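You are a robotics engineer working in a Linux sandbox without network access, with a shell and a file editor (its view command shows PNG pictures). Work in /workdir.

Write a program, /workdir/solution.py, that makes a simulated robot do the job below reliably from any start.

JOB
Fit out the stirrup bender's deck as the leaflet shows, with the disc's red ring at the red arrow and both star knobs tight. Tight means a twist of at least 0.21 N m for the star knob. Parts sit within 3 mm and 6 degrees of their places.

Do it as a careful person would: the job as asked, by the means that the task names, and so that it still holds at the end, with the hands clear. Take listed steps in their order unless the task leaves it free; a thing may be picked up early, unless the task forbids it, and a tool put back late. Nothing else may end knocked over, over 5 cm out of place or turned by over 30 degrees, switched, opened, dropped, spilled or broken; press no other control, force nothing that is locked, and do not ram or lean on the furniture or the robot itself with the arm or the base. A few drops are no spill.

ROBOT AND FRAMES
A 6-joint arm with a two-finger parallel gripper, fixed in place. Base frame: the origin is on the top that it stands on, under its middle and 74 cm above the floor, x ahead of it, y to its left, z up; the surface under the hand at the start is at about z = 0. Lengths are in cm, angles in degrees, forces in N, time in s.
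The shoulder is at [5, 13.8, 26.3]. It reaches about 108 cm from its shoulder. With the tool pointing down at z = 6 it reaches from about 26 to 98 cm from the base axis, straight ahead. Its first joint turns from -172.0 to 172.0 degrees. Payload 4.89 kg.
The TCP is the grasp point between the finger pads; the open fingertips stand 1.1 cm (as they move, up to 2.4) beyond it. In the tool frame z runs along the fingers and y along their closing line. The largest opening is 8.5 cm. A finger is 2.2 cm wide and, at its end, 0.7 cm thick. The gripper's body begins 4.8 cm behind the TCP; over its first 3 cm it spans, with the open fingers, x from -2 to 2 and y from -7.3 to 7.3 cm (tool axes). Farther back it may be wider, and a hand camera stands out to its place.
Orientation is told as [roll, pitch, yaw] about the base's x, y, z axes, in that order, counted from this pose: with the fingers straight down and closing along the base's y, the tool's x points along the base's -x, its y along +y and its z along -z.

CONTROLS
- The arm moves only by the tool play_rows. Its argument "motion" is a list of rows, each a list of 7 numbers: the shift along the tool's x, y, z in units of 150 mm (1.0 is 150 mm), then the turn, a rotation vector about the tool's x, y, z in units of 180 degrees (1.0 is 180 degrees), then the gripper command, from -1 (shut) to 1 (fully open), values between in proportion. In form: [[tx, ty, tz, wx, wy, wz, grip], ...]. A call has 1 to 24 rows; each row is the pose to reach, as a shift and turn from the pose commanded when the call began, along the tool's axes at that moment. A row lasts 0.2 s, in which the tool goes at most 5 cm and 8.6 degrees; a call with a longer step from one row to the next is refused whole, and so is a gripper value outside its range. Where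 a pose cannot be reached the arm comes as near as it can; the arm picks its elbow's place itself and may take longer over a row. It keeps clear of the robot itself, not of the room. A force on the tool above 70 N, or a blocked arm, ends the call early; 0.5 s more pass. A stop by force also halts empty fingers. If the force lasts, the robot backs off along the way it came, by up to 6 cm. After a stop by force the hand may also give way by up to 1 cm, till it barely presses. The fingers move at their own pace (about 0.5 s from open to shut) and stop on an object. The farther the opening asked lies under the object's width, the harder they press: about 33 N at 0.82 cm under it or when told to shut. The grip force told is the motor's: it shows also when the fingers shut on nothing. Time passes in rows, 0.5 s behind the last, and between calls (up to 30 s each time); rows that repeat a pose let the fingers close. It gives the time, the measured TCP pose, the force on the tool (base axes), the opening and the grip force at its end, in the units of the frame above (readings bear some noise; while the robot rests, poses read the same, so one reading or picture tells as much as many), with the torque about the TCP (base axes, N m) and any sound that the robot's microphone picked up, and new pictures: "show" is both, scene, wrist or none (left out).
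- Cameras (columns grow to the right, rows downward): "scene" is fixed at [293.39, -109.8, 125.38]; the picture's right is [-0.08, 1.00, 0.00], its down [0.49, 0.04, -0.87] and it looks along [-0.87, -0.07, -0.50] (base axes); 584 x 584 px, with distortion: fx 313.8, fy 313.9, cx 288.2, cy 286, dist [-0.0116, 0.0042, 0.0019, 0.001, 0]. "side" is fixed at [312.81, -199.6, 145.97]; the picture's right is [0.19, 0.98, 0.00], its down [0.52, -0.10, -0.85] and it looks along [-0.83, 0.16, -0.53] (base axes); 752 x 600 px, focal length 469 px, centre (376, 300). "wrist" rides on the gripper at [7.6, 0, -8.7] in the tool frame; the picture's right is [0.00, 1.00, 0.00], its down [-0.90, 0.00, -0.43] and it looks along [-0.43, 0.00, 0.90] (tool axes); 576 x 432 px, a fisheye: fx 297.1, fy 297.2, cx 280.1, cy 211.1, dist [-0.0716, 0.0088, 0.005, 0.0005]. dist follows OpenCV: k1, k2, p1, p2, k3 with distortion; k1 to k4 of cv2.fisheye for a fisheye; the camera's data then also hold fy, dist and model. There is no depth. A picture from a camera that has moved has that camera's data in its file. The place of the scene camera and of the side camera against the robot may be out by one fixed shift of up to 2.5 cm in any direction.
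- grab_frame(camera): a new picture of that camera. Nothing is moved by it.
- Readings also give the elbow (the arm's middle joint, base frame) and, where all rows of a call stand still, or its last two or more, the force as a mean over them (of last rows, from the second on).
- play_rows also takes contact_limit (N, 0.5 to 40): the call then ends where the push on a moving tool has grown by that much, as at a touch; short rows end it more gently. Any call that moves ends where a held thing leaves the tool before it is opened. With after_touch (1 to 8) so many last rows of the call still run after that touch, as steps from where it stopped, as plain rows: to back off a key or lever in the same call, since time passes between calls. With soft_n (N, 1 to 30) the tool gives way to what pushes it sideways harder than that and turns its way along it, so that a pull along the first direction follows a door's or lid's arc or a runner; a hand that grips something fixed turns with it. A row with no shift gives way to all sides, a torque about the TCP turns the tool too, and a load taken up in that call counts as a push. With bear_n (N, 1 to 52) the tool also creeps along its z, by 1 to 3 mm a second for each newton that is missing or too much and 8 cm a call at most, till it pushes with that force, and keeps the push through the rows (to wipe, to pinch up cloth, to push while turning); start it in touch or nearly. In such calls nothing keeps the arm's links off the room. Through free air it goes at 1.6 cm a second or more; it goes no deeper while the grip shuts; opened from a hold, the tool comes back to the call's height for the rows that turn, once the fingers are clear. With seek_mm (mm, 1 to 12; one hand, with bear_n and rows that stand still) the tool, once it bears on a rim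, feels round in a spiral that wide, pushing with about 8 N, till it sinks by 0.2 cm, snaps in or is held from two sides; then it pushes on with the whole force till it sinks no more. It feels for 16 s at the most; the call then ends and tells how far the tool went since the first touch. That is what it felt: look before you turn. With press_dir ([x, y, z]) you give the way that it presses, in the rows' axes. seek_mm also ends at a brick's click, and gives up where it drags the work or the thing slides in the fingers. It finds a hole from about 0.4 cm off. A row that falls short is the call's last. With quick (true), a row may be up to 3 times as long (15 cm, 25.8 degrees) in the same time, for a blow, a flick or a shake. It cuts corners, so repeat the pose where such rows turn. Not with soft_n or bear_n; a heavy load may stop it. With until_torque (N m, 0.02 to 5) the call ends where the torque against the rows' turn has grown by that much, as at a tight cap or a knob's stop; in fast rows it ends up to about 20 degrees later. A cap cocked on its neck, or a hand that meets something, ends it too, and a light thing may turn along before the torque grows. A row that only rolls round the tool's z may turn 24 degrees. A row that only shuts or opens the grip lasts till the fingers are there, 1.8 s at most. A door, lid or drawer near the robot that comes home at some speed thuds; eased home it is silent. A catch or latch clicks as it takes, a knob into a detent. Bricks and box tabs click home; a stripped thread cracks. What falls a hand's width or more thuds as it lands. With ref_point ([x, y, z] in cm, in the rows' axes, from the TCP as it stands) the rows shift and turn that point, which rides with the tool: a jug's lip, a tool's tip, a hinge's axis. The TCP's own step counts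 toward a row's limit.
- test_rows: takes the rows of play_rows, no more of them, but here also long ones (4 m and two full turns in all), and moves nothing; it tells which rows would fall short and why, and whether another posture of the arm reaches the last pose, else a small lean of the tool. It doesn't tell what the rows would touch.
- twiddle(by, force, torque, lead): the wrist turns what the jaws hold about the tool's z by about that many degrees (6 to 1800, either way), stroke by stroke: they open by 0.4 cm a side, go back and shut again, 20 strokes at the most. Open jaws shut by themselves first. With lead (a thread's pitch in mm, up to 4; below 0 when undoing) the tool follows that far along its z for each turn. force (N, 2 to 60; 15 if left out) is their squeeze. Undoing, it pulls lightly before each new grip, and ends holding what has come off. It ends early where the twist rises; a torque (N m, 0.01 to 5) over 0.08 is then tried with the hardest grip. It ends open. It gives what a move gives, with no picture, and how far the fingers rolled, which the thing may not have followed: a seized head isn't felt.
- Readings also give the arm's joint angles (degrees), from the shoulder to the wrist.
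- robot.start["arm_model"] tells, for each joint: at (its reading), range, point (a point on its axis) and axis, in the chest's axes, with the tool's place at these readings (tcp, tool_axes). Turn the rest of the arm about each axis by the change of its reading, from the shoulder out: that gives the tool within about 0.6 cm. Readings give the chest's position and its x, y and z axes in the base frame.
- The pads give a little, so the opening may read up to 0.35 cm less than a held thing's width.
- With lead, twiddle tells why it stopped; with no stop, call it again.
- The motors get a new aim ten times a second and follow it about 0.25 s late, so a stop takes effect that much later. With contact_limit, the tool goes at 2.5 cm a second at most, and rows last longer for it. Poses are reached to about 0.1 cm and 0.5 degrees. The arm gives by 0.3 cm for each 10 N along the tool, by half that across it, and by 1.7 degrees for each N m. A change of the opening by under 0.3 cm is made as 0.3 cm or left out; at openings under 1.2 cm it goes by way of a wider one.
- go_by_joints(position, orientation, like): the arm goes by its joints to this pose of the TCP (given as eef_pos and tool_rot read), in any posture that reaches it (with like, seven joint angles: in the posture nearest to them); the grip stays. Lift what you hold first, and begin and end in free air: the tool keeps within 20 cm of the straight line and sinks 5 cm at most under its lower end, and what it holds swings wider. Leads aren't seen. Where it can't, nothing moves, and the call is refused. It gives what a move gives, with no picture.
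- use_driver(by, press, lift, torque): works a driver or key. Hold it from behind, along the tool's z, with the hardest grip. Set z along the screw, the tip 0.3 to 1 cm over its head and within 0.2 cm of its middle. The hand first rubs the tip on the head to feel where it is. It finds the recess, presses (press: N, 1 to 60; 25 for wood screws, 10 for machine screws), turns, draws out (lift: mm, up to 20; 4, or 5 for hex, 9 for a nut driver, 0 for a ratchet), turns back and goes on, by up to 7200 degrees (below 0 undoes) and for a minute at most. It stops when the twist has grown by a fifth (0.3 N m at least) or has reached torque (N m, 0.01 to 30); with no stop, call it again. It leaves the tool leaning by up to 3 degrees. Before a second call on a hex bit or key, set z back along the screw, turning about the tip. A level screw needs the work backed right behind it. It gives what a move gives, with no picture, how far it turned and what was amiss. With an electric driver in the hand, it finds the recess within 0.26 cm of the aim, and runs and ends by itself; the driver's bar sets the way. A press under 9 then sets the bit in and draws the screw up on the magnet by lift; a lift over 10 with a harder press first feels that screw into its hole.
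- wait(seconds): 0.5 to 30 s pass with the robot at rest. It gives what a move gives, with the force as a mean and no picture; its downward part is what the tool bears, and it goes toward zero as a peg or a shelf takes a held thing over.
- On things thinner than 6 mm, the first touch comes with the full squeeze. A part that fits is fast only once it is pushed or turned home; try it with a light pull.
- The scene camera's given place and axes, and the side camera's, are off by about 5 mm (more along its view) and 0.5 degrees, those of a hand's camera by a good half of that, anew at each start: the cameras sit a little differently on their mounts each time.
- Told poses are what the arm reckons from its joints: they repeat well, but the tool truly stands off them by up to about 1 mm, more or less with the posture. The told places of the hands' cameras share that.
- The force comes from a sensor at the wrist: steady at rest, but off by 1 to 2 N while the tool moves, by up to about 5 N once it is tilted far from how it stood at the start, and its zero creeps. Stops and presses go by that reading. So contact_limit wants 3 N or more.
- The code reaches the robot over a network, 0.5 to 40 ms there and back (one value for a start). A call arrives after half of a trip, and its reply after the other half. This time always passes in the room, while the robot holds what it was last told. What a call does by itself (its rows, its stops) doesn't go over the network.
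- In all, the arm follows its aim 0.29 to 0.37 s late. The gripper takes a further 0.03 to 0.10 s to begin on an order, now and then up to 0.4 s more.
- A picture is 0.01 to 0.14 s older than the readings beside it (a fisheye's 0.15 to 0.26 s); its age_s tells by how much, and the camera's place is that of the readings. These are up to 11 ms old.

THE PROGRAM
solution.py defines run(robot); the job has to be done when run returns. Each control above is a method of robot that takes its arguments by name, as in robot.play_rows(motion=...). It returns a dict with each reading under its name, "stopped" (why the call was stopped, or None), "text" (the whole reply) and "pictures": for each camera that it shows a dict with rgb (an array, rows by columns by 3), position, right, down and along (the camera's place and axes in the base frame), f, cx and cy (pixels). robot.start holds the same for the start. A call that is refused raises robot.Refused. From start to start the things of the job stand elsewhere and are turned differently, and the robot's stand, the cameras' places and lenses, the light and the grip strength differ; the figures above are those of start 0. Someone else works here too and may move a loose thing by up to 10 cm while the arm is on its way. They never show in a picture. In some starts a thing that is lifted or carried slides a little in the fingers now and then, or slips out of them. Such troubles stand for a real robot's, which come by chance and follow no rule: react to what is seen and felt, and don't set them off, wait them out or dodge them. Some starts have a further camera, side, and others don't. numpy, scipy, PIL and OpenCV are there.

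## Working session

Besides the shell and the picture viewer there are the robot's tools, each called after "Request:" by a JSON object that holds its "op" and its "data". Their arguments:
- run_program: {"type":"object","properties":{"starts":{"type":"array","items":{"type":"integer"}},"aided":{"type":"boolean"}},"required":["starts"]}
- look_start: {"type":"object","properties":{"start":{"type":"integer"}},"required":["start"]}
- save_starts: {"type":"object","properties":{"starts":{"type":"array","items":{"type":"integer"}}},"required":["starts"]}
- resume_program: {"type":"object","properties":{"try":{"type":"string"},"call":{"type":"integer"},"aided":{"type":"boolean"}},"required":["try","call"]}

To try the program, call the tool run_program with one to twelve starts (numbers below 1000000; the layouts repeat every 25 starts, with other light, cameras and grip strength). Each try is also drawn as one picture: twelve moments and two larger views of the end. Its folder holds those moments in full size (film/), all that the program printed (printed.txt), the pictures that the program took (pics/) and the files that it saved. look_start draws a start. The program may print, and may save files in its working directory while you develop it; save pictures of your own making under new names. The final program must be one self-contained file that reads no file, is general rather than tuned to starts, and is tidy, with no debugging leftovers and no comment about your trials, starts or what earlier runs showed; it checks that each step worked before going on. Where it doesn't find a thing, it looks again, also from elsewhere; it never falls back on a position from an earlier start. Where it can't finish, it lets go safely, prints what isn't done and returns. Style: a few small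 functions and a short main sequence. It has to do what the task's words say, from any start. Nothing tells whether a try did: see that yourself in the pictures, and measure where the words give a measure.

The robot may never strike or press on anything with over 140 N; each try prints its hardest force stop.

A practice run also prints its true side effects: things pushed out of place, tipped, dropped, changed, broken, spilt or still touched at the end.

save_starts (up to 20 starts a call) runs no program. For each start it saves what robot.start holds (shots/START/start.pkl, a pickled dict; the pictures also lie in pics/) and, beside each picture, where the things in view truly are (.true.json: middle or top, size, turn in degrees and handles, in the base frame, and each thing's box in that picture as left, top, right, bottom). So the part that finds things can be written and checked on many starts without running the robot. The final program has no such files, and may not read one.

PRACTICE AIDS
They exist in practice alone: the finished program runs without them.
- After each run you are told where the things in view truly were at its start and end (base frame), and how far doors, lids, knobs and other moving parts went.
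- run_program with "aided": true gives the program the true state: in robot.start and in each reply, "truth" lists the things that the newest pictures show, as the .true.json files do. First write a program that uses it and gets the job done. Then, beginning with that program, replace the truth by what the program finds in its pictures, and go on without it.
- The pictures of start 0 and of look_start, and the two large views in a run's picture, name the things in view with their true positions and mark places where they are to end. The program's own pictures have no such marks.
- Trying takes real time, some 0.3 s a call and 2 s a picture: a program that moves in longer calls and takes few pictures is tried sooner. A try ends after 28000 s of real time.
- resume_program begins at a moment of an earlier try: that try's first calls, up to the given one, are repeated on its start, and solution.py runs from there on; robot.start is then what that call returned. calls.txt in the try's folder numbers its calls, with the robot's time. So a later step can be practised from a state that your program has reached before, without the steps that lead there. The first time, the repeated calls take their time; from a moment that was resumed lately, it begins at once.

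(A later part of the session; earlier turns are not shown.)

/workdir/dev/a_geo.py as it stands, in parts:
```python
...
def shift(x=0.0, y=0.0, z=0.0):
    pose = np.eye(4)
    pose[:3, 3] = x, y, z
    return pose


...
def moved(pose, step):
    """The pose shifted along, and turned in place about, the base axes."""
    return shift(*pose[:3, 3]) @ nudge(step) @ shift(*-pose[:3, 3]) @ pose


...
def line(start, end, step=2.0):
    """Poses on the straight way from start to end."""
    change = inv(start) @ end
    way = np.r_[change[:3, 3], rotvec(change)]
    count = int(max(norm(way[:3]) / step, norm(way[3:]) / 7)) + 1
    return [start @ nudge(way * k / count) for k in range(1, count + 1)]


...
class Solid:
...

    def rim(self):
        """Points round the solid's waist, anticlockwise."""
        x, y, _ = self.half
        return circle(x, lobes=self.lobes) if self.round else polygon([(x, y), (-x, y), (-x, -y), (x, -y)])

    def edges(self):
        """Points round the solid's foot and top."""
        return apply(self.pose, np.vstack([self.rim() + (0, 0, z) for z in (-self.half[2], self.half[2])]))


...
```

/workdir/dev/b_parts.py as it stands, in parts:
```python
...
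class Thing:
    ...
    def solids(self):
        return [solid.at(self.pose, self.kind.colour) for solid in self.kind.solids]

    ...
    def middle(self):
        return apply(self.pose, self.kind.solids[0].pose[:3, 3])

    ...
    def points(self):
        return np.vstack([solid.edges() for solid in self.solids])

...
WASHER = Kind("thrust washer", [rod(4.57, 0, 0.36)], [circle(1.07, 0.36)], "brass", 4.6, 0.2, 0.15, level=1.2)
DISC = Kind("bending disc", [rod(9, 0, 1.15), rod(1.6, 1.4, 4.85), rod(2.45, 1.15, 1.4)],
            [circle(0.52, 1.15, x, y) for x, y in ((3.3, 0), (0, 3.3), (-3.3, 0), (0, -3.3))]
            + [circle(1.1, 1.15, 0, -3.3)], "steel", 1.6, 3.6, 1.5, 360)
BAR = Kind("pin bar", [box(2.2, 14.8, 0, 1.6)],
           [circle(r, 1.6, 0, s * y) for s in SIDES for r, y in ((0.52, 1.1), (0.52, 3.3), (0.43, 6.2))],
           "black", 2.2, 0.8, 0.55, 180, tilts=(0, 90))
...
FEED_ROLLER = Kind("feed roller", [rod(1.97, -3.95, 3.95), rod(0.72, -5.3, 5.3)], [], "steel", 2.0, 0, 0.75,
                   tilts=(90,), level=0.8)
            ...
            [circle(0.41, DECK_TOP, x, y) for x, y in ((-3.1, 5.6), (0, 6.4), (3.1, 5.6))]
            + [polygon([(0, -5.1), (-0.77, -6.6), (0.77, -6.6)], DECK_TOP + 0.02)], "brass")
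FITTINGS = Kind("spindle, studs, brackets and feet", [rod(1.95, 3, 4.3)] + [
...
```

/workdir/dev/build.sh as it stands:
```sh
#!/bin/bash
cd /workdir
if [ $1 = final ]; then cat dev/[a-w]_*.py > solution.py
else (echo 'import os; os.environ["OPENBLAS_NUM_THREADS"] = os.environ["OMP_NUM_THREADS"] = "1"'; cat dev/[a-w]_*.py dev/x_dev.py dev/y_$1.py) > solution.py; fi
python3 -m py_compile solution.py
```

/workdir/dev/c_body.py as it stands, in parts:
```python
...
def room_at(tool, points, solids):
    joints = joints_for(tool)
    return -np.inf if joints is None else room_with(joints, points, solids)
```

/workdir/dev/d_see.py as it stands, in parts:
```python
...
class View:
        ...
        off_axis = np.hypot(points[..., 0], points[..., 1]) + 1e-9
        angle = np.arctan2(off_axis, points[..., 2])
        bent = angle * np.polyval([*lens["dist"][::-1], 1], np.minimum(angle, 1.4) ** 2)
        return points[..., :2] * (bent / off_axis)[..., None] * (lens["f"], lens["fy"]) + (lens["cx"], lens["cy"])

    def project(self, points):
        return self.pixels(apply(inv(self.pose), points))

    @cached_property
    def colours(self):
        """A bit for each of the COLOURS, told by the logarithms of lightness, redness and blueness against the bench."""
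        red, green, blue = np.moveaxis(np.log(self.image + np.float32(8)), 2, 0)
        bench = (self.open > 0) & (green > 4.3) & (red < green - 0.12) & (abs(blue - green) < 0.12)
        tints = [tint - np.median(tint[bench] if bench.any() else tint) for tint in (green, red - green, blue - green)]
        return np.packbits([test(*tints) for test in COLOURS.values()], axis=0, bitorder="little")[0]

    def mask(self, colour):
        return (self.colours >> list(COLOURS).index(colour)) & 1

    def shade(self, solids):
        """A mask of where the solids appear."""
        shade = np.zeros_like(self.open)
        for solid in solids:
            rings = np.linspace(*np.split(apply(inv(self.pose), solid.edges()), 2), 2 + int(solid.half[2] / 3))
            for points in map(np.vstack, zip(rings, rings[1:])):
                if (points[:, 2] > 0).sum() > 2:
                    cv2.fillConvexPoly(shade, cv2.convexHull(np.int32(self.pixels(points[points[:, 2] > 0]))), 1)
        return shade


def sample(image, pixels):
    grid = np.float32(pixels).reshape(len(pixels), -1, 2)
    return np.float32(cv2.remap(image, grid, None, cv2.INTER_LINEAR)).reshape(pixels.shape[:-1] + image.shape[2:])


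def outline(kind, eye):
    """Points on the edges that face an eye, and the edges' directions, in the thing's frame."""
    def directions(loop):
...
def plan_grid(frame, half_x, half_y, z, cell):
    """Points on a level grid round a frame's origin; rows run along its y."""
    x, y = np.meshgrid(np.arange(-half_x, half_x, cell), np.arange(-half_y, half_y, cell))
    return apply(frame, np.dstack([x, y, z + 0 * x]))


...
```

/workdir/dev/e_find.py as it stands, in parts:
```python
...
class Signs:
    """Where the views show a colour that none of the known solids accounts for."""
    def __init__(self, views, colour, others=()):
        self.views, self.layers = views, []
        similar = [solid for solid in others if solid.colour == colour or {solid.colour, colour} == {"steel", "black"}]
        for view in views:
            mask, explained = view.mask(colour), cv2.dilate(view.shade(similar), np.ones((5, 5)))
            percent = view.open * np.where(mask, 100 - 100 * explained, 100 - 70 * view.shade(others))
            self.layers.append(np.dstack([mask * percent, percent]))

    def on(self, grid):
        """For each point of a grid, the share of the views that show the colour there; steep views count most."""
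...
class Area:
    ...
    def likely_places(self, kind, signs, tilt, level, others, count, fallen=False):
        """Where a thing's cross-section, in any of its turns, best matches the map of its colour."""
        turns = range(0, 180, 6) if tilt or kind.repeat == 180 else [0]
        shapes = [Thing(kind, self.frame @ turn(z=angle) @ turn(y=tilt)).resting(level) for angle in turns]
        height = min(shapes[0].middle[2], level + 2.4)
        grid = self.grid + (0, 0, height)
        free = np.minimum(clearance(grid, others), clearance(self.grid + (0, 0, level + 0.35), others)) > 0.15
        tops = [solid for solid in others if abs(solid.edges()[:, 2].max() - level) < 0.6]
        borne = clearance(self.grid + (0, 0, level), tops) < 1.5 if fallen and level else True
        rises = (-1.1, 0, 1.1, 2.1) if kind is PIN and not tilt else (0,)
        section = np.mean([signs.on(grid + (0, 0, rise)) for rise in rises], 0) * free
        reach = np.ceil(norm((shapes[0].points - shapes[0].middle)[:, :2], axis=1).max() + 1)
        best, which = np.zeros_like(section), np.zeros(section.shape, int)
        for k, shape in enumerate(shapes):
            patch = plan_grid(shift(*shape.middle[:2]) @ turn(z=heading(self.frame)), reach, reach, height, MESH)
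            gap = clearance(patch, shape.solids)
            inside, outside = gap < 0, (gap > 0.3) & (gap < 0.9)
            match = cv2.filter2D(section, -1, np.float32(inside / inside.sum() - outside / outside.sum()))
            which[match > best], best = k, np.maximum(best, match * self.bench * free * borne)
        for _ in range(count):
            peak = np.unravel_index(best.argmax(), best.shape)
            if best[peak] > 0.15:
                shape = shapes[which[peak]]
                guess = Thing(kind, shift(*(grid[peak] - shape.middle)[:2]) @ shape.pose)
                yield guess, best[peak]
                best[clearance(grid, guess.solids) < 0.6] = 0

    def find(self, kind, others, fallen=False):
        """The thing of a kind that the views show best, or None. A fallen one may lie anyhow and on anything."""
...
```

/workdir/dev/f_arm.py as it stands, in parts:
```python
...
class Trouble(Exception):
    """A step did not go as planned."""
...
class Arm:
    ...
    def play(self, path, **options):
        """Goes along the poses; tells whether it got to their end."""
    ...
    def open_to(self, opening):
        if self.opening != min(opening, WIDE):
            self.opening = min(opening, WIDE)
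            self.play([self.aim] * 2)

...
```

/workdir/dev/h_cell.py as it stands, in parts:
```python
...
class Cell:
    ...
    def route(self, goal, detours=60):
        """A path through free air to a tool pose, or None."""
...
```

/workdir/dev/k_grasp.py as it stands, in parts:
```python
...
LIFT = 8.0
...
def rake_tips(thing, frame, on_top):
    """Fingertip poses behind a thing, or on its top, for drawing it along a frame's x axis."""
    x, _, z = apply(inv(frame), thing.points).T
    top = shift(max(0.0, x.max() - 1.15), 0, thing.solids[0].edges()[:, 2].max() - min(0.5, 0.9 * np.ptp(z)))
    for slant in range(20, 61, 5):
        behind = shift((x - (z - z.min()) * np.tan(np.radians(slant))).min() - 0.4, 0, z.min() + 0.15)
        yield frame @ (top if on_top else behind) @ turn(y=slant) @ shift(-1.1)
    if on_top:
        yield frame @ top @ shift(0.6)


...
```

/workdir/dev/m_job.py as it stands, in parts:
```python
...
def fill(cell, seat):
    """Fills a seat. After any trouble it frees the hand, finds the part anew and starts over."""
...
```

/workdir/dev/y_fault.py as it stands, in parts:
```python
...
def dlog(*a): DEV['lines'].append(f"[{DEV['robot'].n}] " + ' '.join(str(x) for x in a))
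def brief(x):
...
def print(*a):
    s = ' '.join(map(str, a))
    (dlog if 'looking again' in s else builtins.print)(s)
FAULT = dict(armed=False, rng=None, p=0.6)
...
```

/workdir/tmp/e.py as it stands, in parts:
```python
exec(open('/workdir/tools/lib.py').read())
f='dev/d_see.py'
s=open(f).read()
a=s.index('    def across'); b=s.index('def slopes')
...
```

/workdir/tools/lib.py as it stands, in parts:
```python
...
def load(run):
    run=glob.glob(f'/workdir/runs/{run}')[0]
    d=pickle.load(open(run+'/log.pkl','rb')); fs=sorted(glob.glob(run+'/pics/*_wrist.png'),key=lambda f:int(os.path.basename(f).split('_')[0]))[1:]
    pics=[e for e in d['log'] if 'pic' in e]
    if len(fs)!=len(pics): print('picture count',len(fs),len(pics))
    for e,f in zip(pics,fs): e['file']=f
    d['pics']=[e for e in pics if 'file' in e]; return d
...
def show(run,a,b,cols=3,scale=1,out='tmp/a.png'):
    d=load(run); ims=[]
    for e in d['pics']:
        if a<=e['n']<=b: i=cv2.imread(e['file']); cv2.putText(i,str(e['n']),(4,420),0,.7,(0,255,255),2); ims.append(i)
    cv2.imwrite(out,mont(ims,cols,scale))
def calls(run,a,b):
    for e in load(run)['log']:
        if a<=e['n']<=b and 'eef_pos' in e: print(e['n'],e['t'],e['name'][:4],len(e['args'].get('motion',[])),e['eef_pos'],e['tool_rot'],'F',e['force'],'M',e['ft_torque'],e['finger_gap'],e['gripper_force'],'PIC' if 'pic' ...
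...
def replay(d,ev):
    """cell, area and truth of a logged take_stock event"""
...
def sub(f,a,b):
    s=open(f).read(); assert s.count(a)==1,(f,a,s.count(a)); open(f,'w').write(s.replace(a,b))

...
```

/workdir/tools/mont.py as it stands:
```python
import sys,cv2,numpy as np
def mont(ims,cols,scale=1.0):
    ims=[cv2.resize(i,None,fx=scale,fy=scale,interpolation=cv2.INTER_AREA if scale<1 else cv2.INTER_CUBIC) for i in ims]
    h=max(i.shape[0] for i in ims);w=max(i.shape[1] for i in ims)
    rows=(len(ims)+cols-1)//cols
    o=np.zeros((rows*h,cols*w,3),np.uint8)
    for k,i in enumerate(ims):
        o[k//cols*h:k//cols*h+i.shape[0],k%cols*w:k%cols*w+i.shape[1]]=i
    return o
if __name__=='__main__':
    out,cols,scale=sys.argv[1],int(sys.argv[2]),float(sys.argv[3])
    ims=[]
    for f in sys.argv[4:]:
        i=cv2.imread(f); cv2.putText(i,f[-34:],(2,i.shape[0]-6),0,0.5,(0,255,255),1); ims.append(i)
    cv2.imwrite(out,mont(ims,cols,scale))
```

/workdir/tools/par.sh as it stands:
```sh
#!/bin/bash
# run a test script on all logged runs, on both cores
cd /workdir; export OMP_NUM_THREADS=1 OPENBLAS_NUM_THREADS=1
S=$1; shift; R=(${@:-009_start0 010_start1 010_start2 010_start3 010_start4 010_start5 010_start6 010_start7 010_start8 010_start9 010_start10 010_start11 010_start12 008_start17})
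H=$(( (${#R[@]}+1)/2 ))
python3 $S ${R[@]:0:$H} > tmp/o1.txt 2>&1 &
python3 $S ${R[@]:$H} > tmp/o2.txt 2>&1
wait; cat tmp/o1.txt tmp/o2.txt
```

```bash
cd /workdir; grep -v plan_move runs/023_start181/dev.txt | cut -c1-150 | sed -n '/locate/,$p' | head -12;  grep -v plan_move runs/023_start105/dev.txt | cut -c1-150 | sed -n '/locate pin bar/,/locate star/p'| head -32; grep -n "force on the tool passed" -r runs/023_start105/*.txt | cut -c1-200; python3 - <<'E'
exec(open('/workdir/tools/lib.py').read())
d=load('023_start181'); n=d['events'][1]['n']; print([e['n'] for e in d['events']])
show('023_start181',n-20,n,3,0.8)
for e in load('023_start105')['log']:
    if 'passed' in (e.get('stopped') or ''): calls('023_start105',e['n']-5,e['n']+2)
E
```

```text
[65] locate thrust washer@[-22.37 0.76 1.37]t0 -> thrust washer@[-22.41 0.78 1.37]t0 true-est [ 0.05 -0.08 0.03] tilt 0 13s
[77] check_hold -> thrust washer@[-22.48 0.75 9.34]t0 true-est [ 0.02 -0.06 0.06] tilt 0 2s
[77] pick_up thrust washer@[-22.41 0.78 1.37]t0 grasp(l0 w4.6 c0) -> 16s
[79] lower 1.30 RAISED stopped in row 8: the held thing left the tool; the commanded pose is now the measured one
[79] insert 1.30 RAISED stopped in row 8: the held thing left the tool; the commanded pose is now the measured one
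[82] free_hand -> 2s
[98] find thrust washer True -> None 1s
[128] find thrust washer True -> None 3s
[158] find thrust washer True -> None 3s
[179] find thrust washer True -> None 4s
[179] survey -> 80s
[179] search_near thrust washer@[-0.48 0.2 7.52]t0 -> 92s
[172] locate pin bar@[-43.18 -2.13 0.78]t0 -> pin bar@[-43.15 -2.11 0.78]t0 true-est [ 0.06 -0.01 0. ] tilt 0 4s
[172] plan_aside pin bar@[-43.15 -2.11 0.78]t0 -> None 5s
[172] plan_rake pin bar@[-43.15 -2.11 0.78]t0 1.50 -> 0s
[178] rake_out pin bar@[-43.15 -2.11 0.78]t0 RAISED stopped in row 20: the force on the tool changed by as much as was asked; the commanded pose now l
[180] free_hand -> 2s
[196] find pin bar True -> pin bar@[-45.93 6.78 0.78]t0 true-est [ 0.04 -0.01 0. ] tilt 0 12s
[196] search_near pin bar@[-43.18 -2.13 0.78]t0 -> 26s
[199] locate pin bar@[-45.93 6.78 0.78]t0 -> pin bar@[-45.92 6.79 0.78]t0 true-est [ 0.02 -0.02 0.01] tilt 0 7s
[199] plan_aside pin bar@[-45.92 6.79 0.78]t0 -> grasp(l30 w2.2 c3) 0s
[211] check_hold -> pin bar@[-42.31 7.94 8.79]t0 true-est [ 0.01 0.04 -0.01] tilt 0 2s
[211] pick_up pin bar@[-45.92 6.79 0.78]t0 grasp(l30 w2.2 c3) -> 17s
[215] check_hold -> pin bar@[ 7.95 -23.04 7.9 ]t0 true-est [ 0.07 -0.05 -0.19] tilt 0 2s
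[218] lower -> pin bar@[ 7.94 -23.02 1.02]t0 16s
[225] locate pin bar@[ 8. -23. 0.8]t0 -> pin bar@[ 7.97 -23.03 0.8 ]t0 true-est [0.05 0.04 0. ] tilt 0 3s
[237] check_hold -> pin bar@[ 7.94 -23.02 8.77]t0 true-est [-0.02 0.03 0.03] tilt 0 2s
[237] pick_up pin bar@[ 7.97 -23.03 0.8 ]t0 grasp(l0 w2.2 c0) -> 17s
[240] check_hold -> pin bar@[-7.68 -0.11 9.18]t0 true-est [-0.01 0. 0.01] tilt 0 2s
[244] lower 2.40 -> pin bar@[-7.61 -0.04 3.78]t0 17s
[244] insert 2.40 -> pin bar@[-7.61 -0.04 3.78]t0 17s
[248] is_seated pin bar@[-7.6 0. 3.8]t0 -> True 0s
[248] fill pin bar -> 137s
[252] locate pin bar@[-38.94 18.01 0.8 ]t0 -> pin bar@[-38.93 18.01 0.8 ]t0 true-est [ 0.03 -0.02 -0.02] tilt 0 4s
[264] check_hold -> pin bar@[-38.97 18.03 8.67]t0 true-est [ 0.07 -0.05 0.01] tilt 0 2s
[264] pick_up pin bar@[-38.93 18.01 0.8 ]t0 grasp(l0 w2.2 c0) -> 17s
[267] check_hold -> pin bar@[ 7.56 -0. 9.2 ]t0 true-est [ 0.05 0.01 -0.2 ] tilt 1 2s
[271] lower 2.40 -> pin bar@[7.63 0. 4. ]t0 17s
[271] insert 2.40 -> pin bar@[7.63 0. 4. ]t0 17s
[275] is_seated pin bar@[7.6 0. 3.8]t0 -> True 0s
[275] fill pin bar -> 42s
[279] locate star knob@[32.07 -4.27 1.54]t0 -> star knob@[32.13 -4.28 1.54]t0 true-est [-0.02 0. 0.02] tilt 0 3s
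[62, 98, 128, 158, 179, 211, 241, 262, 294, 324, 345]
172 269.1 play 1 [10.59, 24.25, 10.48] [-9.9, 11.1, 49.5] F [0.6, 0.4, 0.9] M [-0.04, 0.06, -0.02] 8.48 0.0 PIC 
174 276.7 play 10 [4.35, 20.28, 11.66] [-0.3, 35.1, 106.9] F [0.7, 0.7, 0.1] M [-0.14, 0.05, -0.09] 8.48 0.0  
175 278.4 play 2 [4.35, 20.28, 11.65] [-0.3, 35.1, 106.8] F [0.6, 0.8, 0.1] M [-0.15, 0.05, -0.08] 1.45 0.0  
176 282.3 play 16 [5.67, 15.96, 5.15] [-0.3, 35.1, 106.8] F [-0.1, 0.4, 0.4] M [-0.07, -0.03, -0.01] 1.45 0.1  
177 285.6 play 11 [5.65, 15.99, 3.75] [-0.2, 35.2, 106.9] F [-0.2, 0.3, 0.0] M [-0.07, -0.05, -0.01] 1.45 0.1  ['stops so far: 1, the hardest at 70 N', 'stopped in row 11: the force on the tool passed its limit at 70 N (the readings are from a']
178 290.3 play 20 [3.02, 24.72, 3.89] [-0.2, 35.6, 107.0] F [-0.4, 1.8, 2.8] M [-0.11, 0.05, -0.08] 1.45 0.2  ['stops so far: 1, the hardest at 70 N', 'stopped in row 20: the force on the tool changed by as much as was asked; the commanded po']
179 291.4 play 2 [2.98, 24.57, 5.29] [-0.5, 35.2, 106.8] F [0.3, 0.6, 0.2] M [-0.11, 0.02, -0.07] 1.45 0.1  ['stops so far: 1, the hardest at 70 N']
```

View /workdir/tmp/a.png

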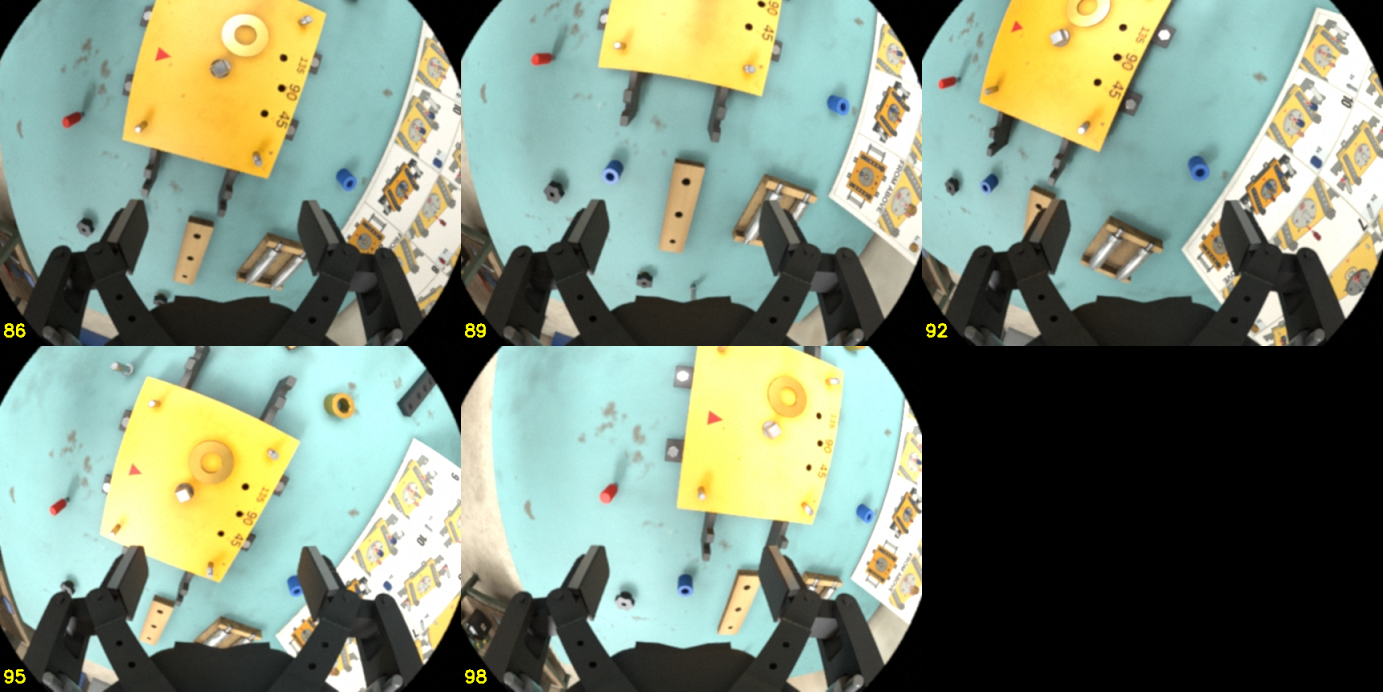

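```bash
cd /workdir; python3 - <<'E'
exec(open('/workdir/tools/lib.py').read())
sub('dev/d_see.py','''        return shade

''','''        return shade

    def plain(self, mask):
        """The part of a mask in which the picture has the colour that prevails there."""
        weight = np.float32(mask) + 1e-3
        mean = cv2.blur(self.image * weight[..., None], (91, 91)) / cv2.blur(weight, (91, 91))[..., None]
        usual = cv2.medianBlur(np.where(mask[..., None], self.image, np.uint8(mean)), 91)
        return mask * (norm(np.float32(self.image) - usual, axis=2) < 28)

''')
sub('dev/b_parts.py','DECK_TOP + 0.02)], "brass")','DECK_TOP + 0.02)], "yellow")')
sub('dev/e_find.py','''            percent = view.open *''','''            if colour == "brass":  # on the deck it shows only as another shade of yellow
                deck = cv2.dilate(view.shade([solid for solid in others if solid.colour == "yellow"]), np.ones((5, 5)))
                mask = mask - view.plain(mask * deck)
            percent = view.open *''')
E
cat > tmp/s.py <<'E'
exec(open('/workdir/tools/lib.py').read())
d=load('023_start181'); ims=[]
_m=merit; S={}
def merit(f): S[id(f[0])]=f; return _m(f)
for ev in d['events'][1:2]+d['events'][5:6]:
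    cell,area,T=replay(d,ev); S.clear(); t=area.find(WASHER,cell.solids(),True); print(t and t.middle,[(f[0].middle.round(1),round(f[1],2),round(f[2],2)) for f in sorted(S.values(),key=_m)[::-1][:8]])
    sg=Signs(area.views,'brass',cell.solids())
    if len(ims)<3: ims+=[np.dstack([l[...,0]*2,l[...,0]*2,l[...,1]]) for l in sg.layers[::3]]
    ims.append(cv2.cvtColor(cv2.resize(np.uint8(255*sg.on(plan_grid(d['deck'],20,15,3.2,.25)))[::-1],(576,432)),cv2.COLOR_GRAY2BGR))
cv2.imwrite('tmp/a.png',mont(ims,4,.6))
E
python3 tmp/s.py
```

```text
[39.92 28.88  3.17] [(array([39.9, 28.9,  3.2]), np.float32(0.67), np.float32(0.52)), (array([45.5, 35.1,  3.2]), np.float32(0.19), np.float32(0.23)), (array([40.3, 28.5,  4.7]), np.float32(0.18), np.float32(0.25)), (array([42.5, 35.2,  3.2]), np.float32(0.16), np.float32(0.19)), (array([51. , 21.9,  4.7]), np.float32(0.13), np.float32(0.19))]
[39.94 28.84  3.17] [(array([39.9, 28.8,  3.2]), np.float32(0.65), np.float32(0.43)), (array([35.6, 34.1,  3.2]), np.float32(0.22), np.float32(0.31)), (array([42.5, 35.1,  3.2]), np.float32(0.2), np.float32(0.24)), (array([41.5, 28.5,  4.7]), np.float32(0.17), np.float32(0.23)), (array([51.1, 22.7,  4.7]), np.float32(0.16), np.float32(0.17))]
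```

View /workdir/tmp/a.png

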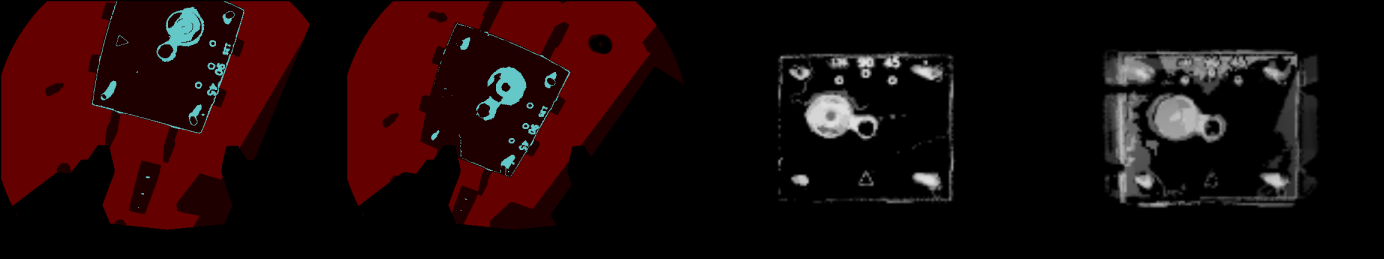

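```bash
cd /workdir; python3 - <<'E'
exec(open('/workdir/tools/lib.py').read())
sub('dev/b_parts.py','DECK_TOP + 0.02)], "yellow")','DECK_TOP + 0.02)], "brass")')
sub('dev/e_find.py','''            if colour == "brass":  # on the deck it shows only as another shade of yellow
                deck = cv2.dilate(view.shade([solid for solid in others if solid.colour == "yellow"]), np.ones((5, 5)))
                mask = mask - view.plain(mask * deck)
''','''            for solid in backdrops:  # on a wide top of like colour a thing shows by its other shade
                face = np.uint8(view.shade([solid]) > view.shade([other for other in others if other.top > solid.top]))
                face = cv2.erode(face, np.ones((3, 3))) * view.open
                if face.any():
                    mask, explained = mask * (1 - view.plain(face)), explained * (1 - face)
''')
sub('dev/e_find.py','''        for view in views:
            mask, explained''','''        backdrops = [solid for solid in similar if solid.colour in ("brass", "steel") and solid.half[0] > 4]
        for view in views:
            mask, explained''')
sub('dev/a_geo.py','''    def rim(self):''','''    @cached_property
    def top(self):
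        return self.edges()[:, 2].max()

    def rim(self):''')
sub('dev/e_find.py','abs(solid.edges()[:, 2].max() - level)','abs(solid.top - level)')
sub('dev/k_grasp.py','thing.solids[0].edges()[:, 2].max()','thing.solids[0].top')
E
python3 tmp/s.py | cut -c1-200; cat dev/y_fault.py | sed -n '64,200p'; diff dev/y_main.py dev/y_fault.py | head -5; cat tools/t_events.py
```

```text
[39.92 28.88  3.17] [(array([39.9, 28.9,  3.2]), np.float32(0.67), np.float32(0.59)), (array([45.5, 35.1,  3.2]), np.float32(0.19), np.float32(0.26)), (array([40.3, 28.5,  4.7]), np.float32(0.18), np.
[39.94 28.84  3.17] [(array([39.9, 28.8,  3.2]), np.float32(0.65), np.float32(0.46)), (array([35.7, 20.2,  3.2]), np.float32(0.21), np.float32(0.27)), (array([34.2, 21.1,  4.7]), np.float32(0.25), np.
    if cell.deck: verdict(robot, cell)

import builtins
def print(*a):
    s = ' '.join(map(str, a))
    (dlog if 'looking again' in s else builtins.print)(s)
FAULT = dict(armed=False, rng=None, p=0.6)
_pick, _fit = pick_up, fill
def pick_up(cell, thing, views, grasp):
    _pick(cell, thing, views, grasp)
    if FAULT['armed']:
        FAULT['armed'] = False; rng = FAULT['rng']; arm = cell.arm
        for _ in range(20):
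            tilt = rng.uniform(8, 40 if thing.kind not in (DISC, BAR, FEED_ROLLER) else 15); way = rng.uniform(0, 360)
            goal = moved(arm.aim, [0, 0, 0, tilt * np.cos(way), tilt * np.sin(way), 0])
            if room_at(goal, cell.load(), cell.solids()) > 0.7: arm.play(line(arm.aim, goal)); break
        dlog('INJECT', thing.kind.name, round(tilt))
        arm.open_to(min(WIDE, grasp.width + 3)); arm.play([arm.aim] * 2); arm.open_to(0)
        raise Trouble('injected slip')
def fill(cell, seat):
    if FAULT['rng'] is None: FAULT['rng'] = np.random.default_rng(int(abs(cell.mount[0, 3]) * 1e6))
    FAULT['armed'] = FAULT['rng'].random() < (FAULT['p'] if seat.kind not in (DISC, BAR) else 0.3)
    try: _fit(cell, seat)
    except Trouble as e:
        builtins.print('FAILED', seat.kind.name, DEV['robot'].n, e); free_hand(cell)
        if seat.kind in (WASHER, DISC, BAR): raise
        STOCK[seat.kind] -= 1
64a65,90
> 
> import builtins
> def print(*a):
>     s = ' '.join(map(str, a))
exec(open('/workdir/tools/lib.py').read())
for r in sys.argv[1:]:
    r,*ns=r.split(':'); d=load(r); D=inv(d['deck'])
    for ev in d['events']:
        if not ev['fallen'] or (ns and str(ev['n']) not in ns) or (not ns and (ev['shape'][1]>200 or abs(apply(D,ev['frame'][:3,3])[0])>55)): continue
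        t0=time.time(); cell,area,T=replay(d,ev); before=list(cell.loose); miss=cell.missing(); take_stock(cell,area,True); o=''
        for t in cell.loose:
            if not any(t is b for b in before):
                x=min([x for x in T if KINDS[x['name']] is t.kind],key=lambda x:norm(x['centre']-centre_of(t)),default=None)
                e=norm(x['centre']-centre_of(t)) if x else 99
                o+=f" | {t.kind.name} {'ok' if e<.35 else 'BAD'} {e:.2f} t{tilt_of(t):.0f}/{x and x['tilt']}"+(f' at {apply(D,t.middle).round(1)}' if e>=.35 else '')
        for x in T:
            k=KINDS[x['name']]
            if k in miss and k.width and not any(t.kind is k and norm(x['centre']-centre_of(t))<1 for t in cell.loose+cell.fixed): o+=f" | UNFOUND {k.name} {apply(D,x['centre']).round(1)} t{x['tilt']}"
        print(r[9:],ev['n'],o,flush=True) if 'BAD' in o or 'UNF' in o else print('.',end='',flush=True)
```

```bash
cd /workdir; python3 - <<'E'
s=open('dev/y_fault.py').read(); a=s.index('_pick, _fit = '); b=s.index('def fill(cell, seat)')
s=s[:a]+'''_lower, _fit = lower, fill
def lower(cell, goal, entry):
    if FAULT['armed'] and norm((goal - cell.deck.pose)[:2, 3]) < 14.5:
        FAULT['armed'] = False; rng = FAULT['rng']; arm = cell.arm; kind = cell.held.kind
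        height = max(entry + 3, LIFT - 1 - Thing(kind, goal).points[:, 2].min())
        path = cell.route(shift(z=height) @ goal @ inv(cell.held.pose)); away = rng.uniform(1, 14)
        k = max(1, int(np.argmin([abs(norm((p - path[-1])[:2, 3]) - away) for p in path])))
        arm.play(path[:k + 1])
        for _ in range(20):
            tilt = rng.uniform(3, 25 if kind not in (DISC, BAR, FEED_ROLLER) else 10); way = rng.uniform(0, 360)
            aim = moved(arm.aim, [0, 0, 0.5, tilt * np.cos(way), tilt * np.sin(way), 0])
            if room_at(aim, cell.load(), cell.solids()) > 0.5: arm.play(line(arm.aim, aim)); break
        dlog('INJECT', brief(Thing(kind, arm.pose @ cell.held.pose)), round(tilt))
        arm.open_to(cell.width + 3); arm.play([arm.aim] * 2); arm.open_to(0)
        raise Trouble('injected slip')
    _lower(cell, goal, entry)
'''+s[b:]
s=s.replace("if seat.kind not in (DISC, BAR) else 0.3","if seat.kind not in (DISC, BAR) else 0.35")
open('dev/y_fault.py','w').write(s)
E
time tools/par.sh tools/t_events.py $(cd runs; ls -d 013_start{13,15,16,18,19,22,24,5} 016* 023* | grep -v 016_start35 | shuf --random-source=dev/m_job.py) | cut -c1-220
```

```text
Traceback (most recent call last):
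  File "/workdir/tools/t_events.py", line 4, in <module>
    for ev in d['events']:
              ~^^^^^^^^^^
KeyError: 'events'
Traceback (most recent call last):
  File "/workdir/tools/t_events.py", line 4, in <module>
    for ev in d['events']:
              ~^^^^^^^^^^
KeyError: 'events'shuf: dev/m_job.py: No such file or directory

real	0m0.496s
user	0m0.802s
sys	0m0.095s
```

```bash
cd /workdir; time tools/par.sh tools/t_events.py $(cd runs; ls -d 013_start{13,15,16,18,19,22,24,5} 016* 023* | grep -v 016_start35 | shuf) | cut -c1-220
```

```text
....16 286  | star knob BAD 99.00 t180/None at [ 23.7 -32.8   0.6]
16 427  | feed roller ok 0.08 t86/12 | UNFOUND feed roller [25.  12.1  1.8] t11
.16 881  | stop peg ok 0.13 t90/90 | UNFOUND feed roller [24.6 16.5  2.1] t12
16 993  | centre sleeve ok 0.06 t90/90 | UNFOUND feed roller [24.6 16.5  2.1] t12
16 1131  | pin roller ok 0.08 t90/90 | UNFOUND feed roller [24.6 16.5  2.1] t12
.......13 502  | feed roller BAD 0.61 t90/56 at [24.8 16.2  1.8]
.....18 298  | star knob BAD 99.00 t180/None at [35.4 -9.8  0.6]
..18 794  | feed roller ok 0.13 t90/34 | stop peg BAD 1.49 t90/90 at [11.8  1.8  0.7] | UNFOUND stop peg [12.4  1.4  0.7] t90
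.18 934  | centre sleeve ok 0.11 t90/90 | UNFOUND feed roller [23.  17.1  1.8] t34
.....................24 507  | star knob BAD 99.00 t180/None at [36.9 10.3  0.6]
...24 980  | pin roller BAD 99.00 t0/None at [  7.4 -22.7   1.3]
...15 224  | pin bar BAD 99.00 t0/None at [-37.5  22.1   0.8]
..15 810  | UNFOUND stop peg [ -0.7 -16.2   0.7] t90 | UNFOUND feed roller [27.2 18.5  1.8] t11
15 916  | centre sleeve ok 0.12 t0/0 | UNFOUND feed roller [27.2 18.5  1.8] t11
15 1025  | pin roller ok 0.08 t90/90 | UNFOUND feed roller [27.2 18.5  1.8] t11
....22 194  | bending disc ok 0.10 t0/0 | UNFOUND collar pin [ 2.5 13.6  0.7] t94
........5 784  | stop peg ok 0.08 t90/90 | UNFOUND feed roller [27.8 16.9  2.4] t25
5 969  | pin roller ok 0.06 t0/0 | UNFOUND feed roller [27.8 16.9  2.4] t25
5 1006  | pin roller ok 0.05 t90/90 | UNFOUND feed roller [27.8 16.9  2.4] t25
.....19 969  | stop peg ok 0.09 t90/90 | UNFOUND feed roller [14.5 13.2  1.5] t101
19 1080  | centre sleeve ok 0.07 t90/90 | UNFOUND feed roller [14.5 13.2  1.5] t101
19 1111  | centre sleeve ok 0.16 t90/90 | UNFOUND feed roller [14.5 13.2  1.5] t101
19 1139  | centre sleeve ok 0.08 t90/90 | UNFOUND feed roller [14.5 13.2  1.5] t101
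19 1169  | centre sleeve ok 0.10 t90/90 | UNFOUND feed roller [14.5 13.2  1.5] t101
19 1211  | centre sleeve ok 0.06 t0/0 | UNFOUND feed roller [14.5 13.2  1.5] t101
.19 1409  | pin roller ok 0.09 t90/90 | UNFOUND feed roller [14.5 13.2  1.5] t101
......
real	8m51.598s
user	12m32.129s
sys	0m3.681s
```

```bash
cd /workdir; dev/build.sh fault
```

```text
(no output)
```

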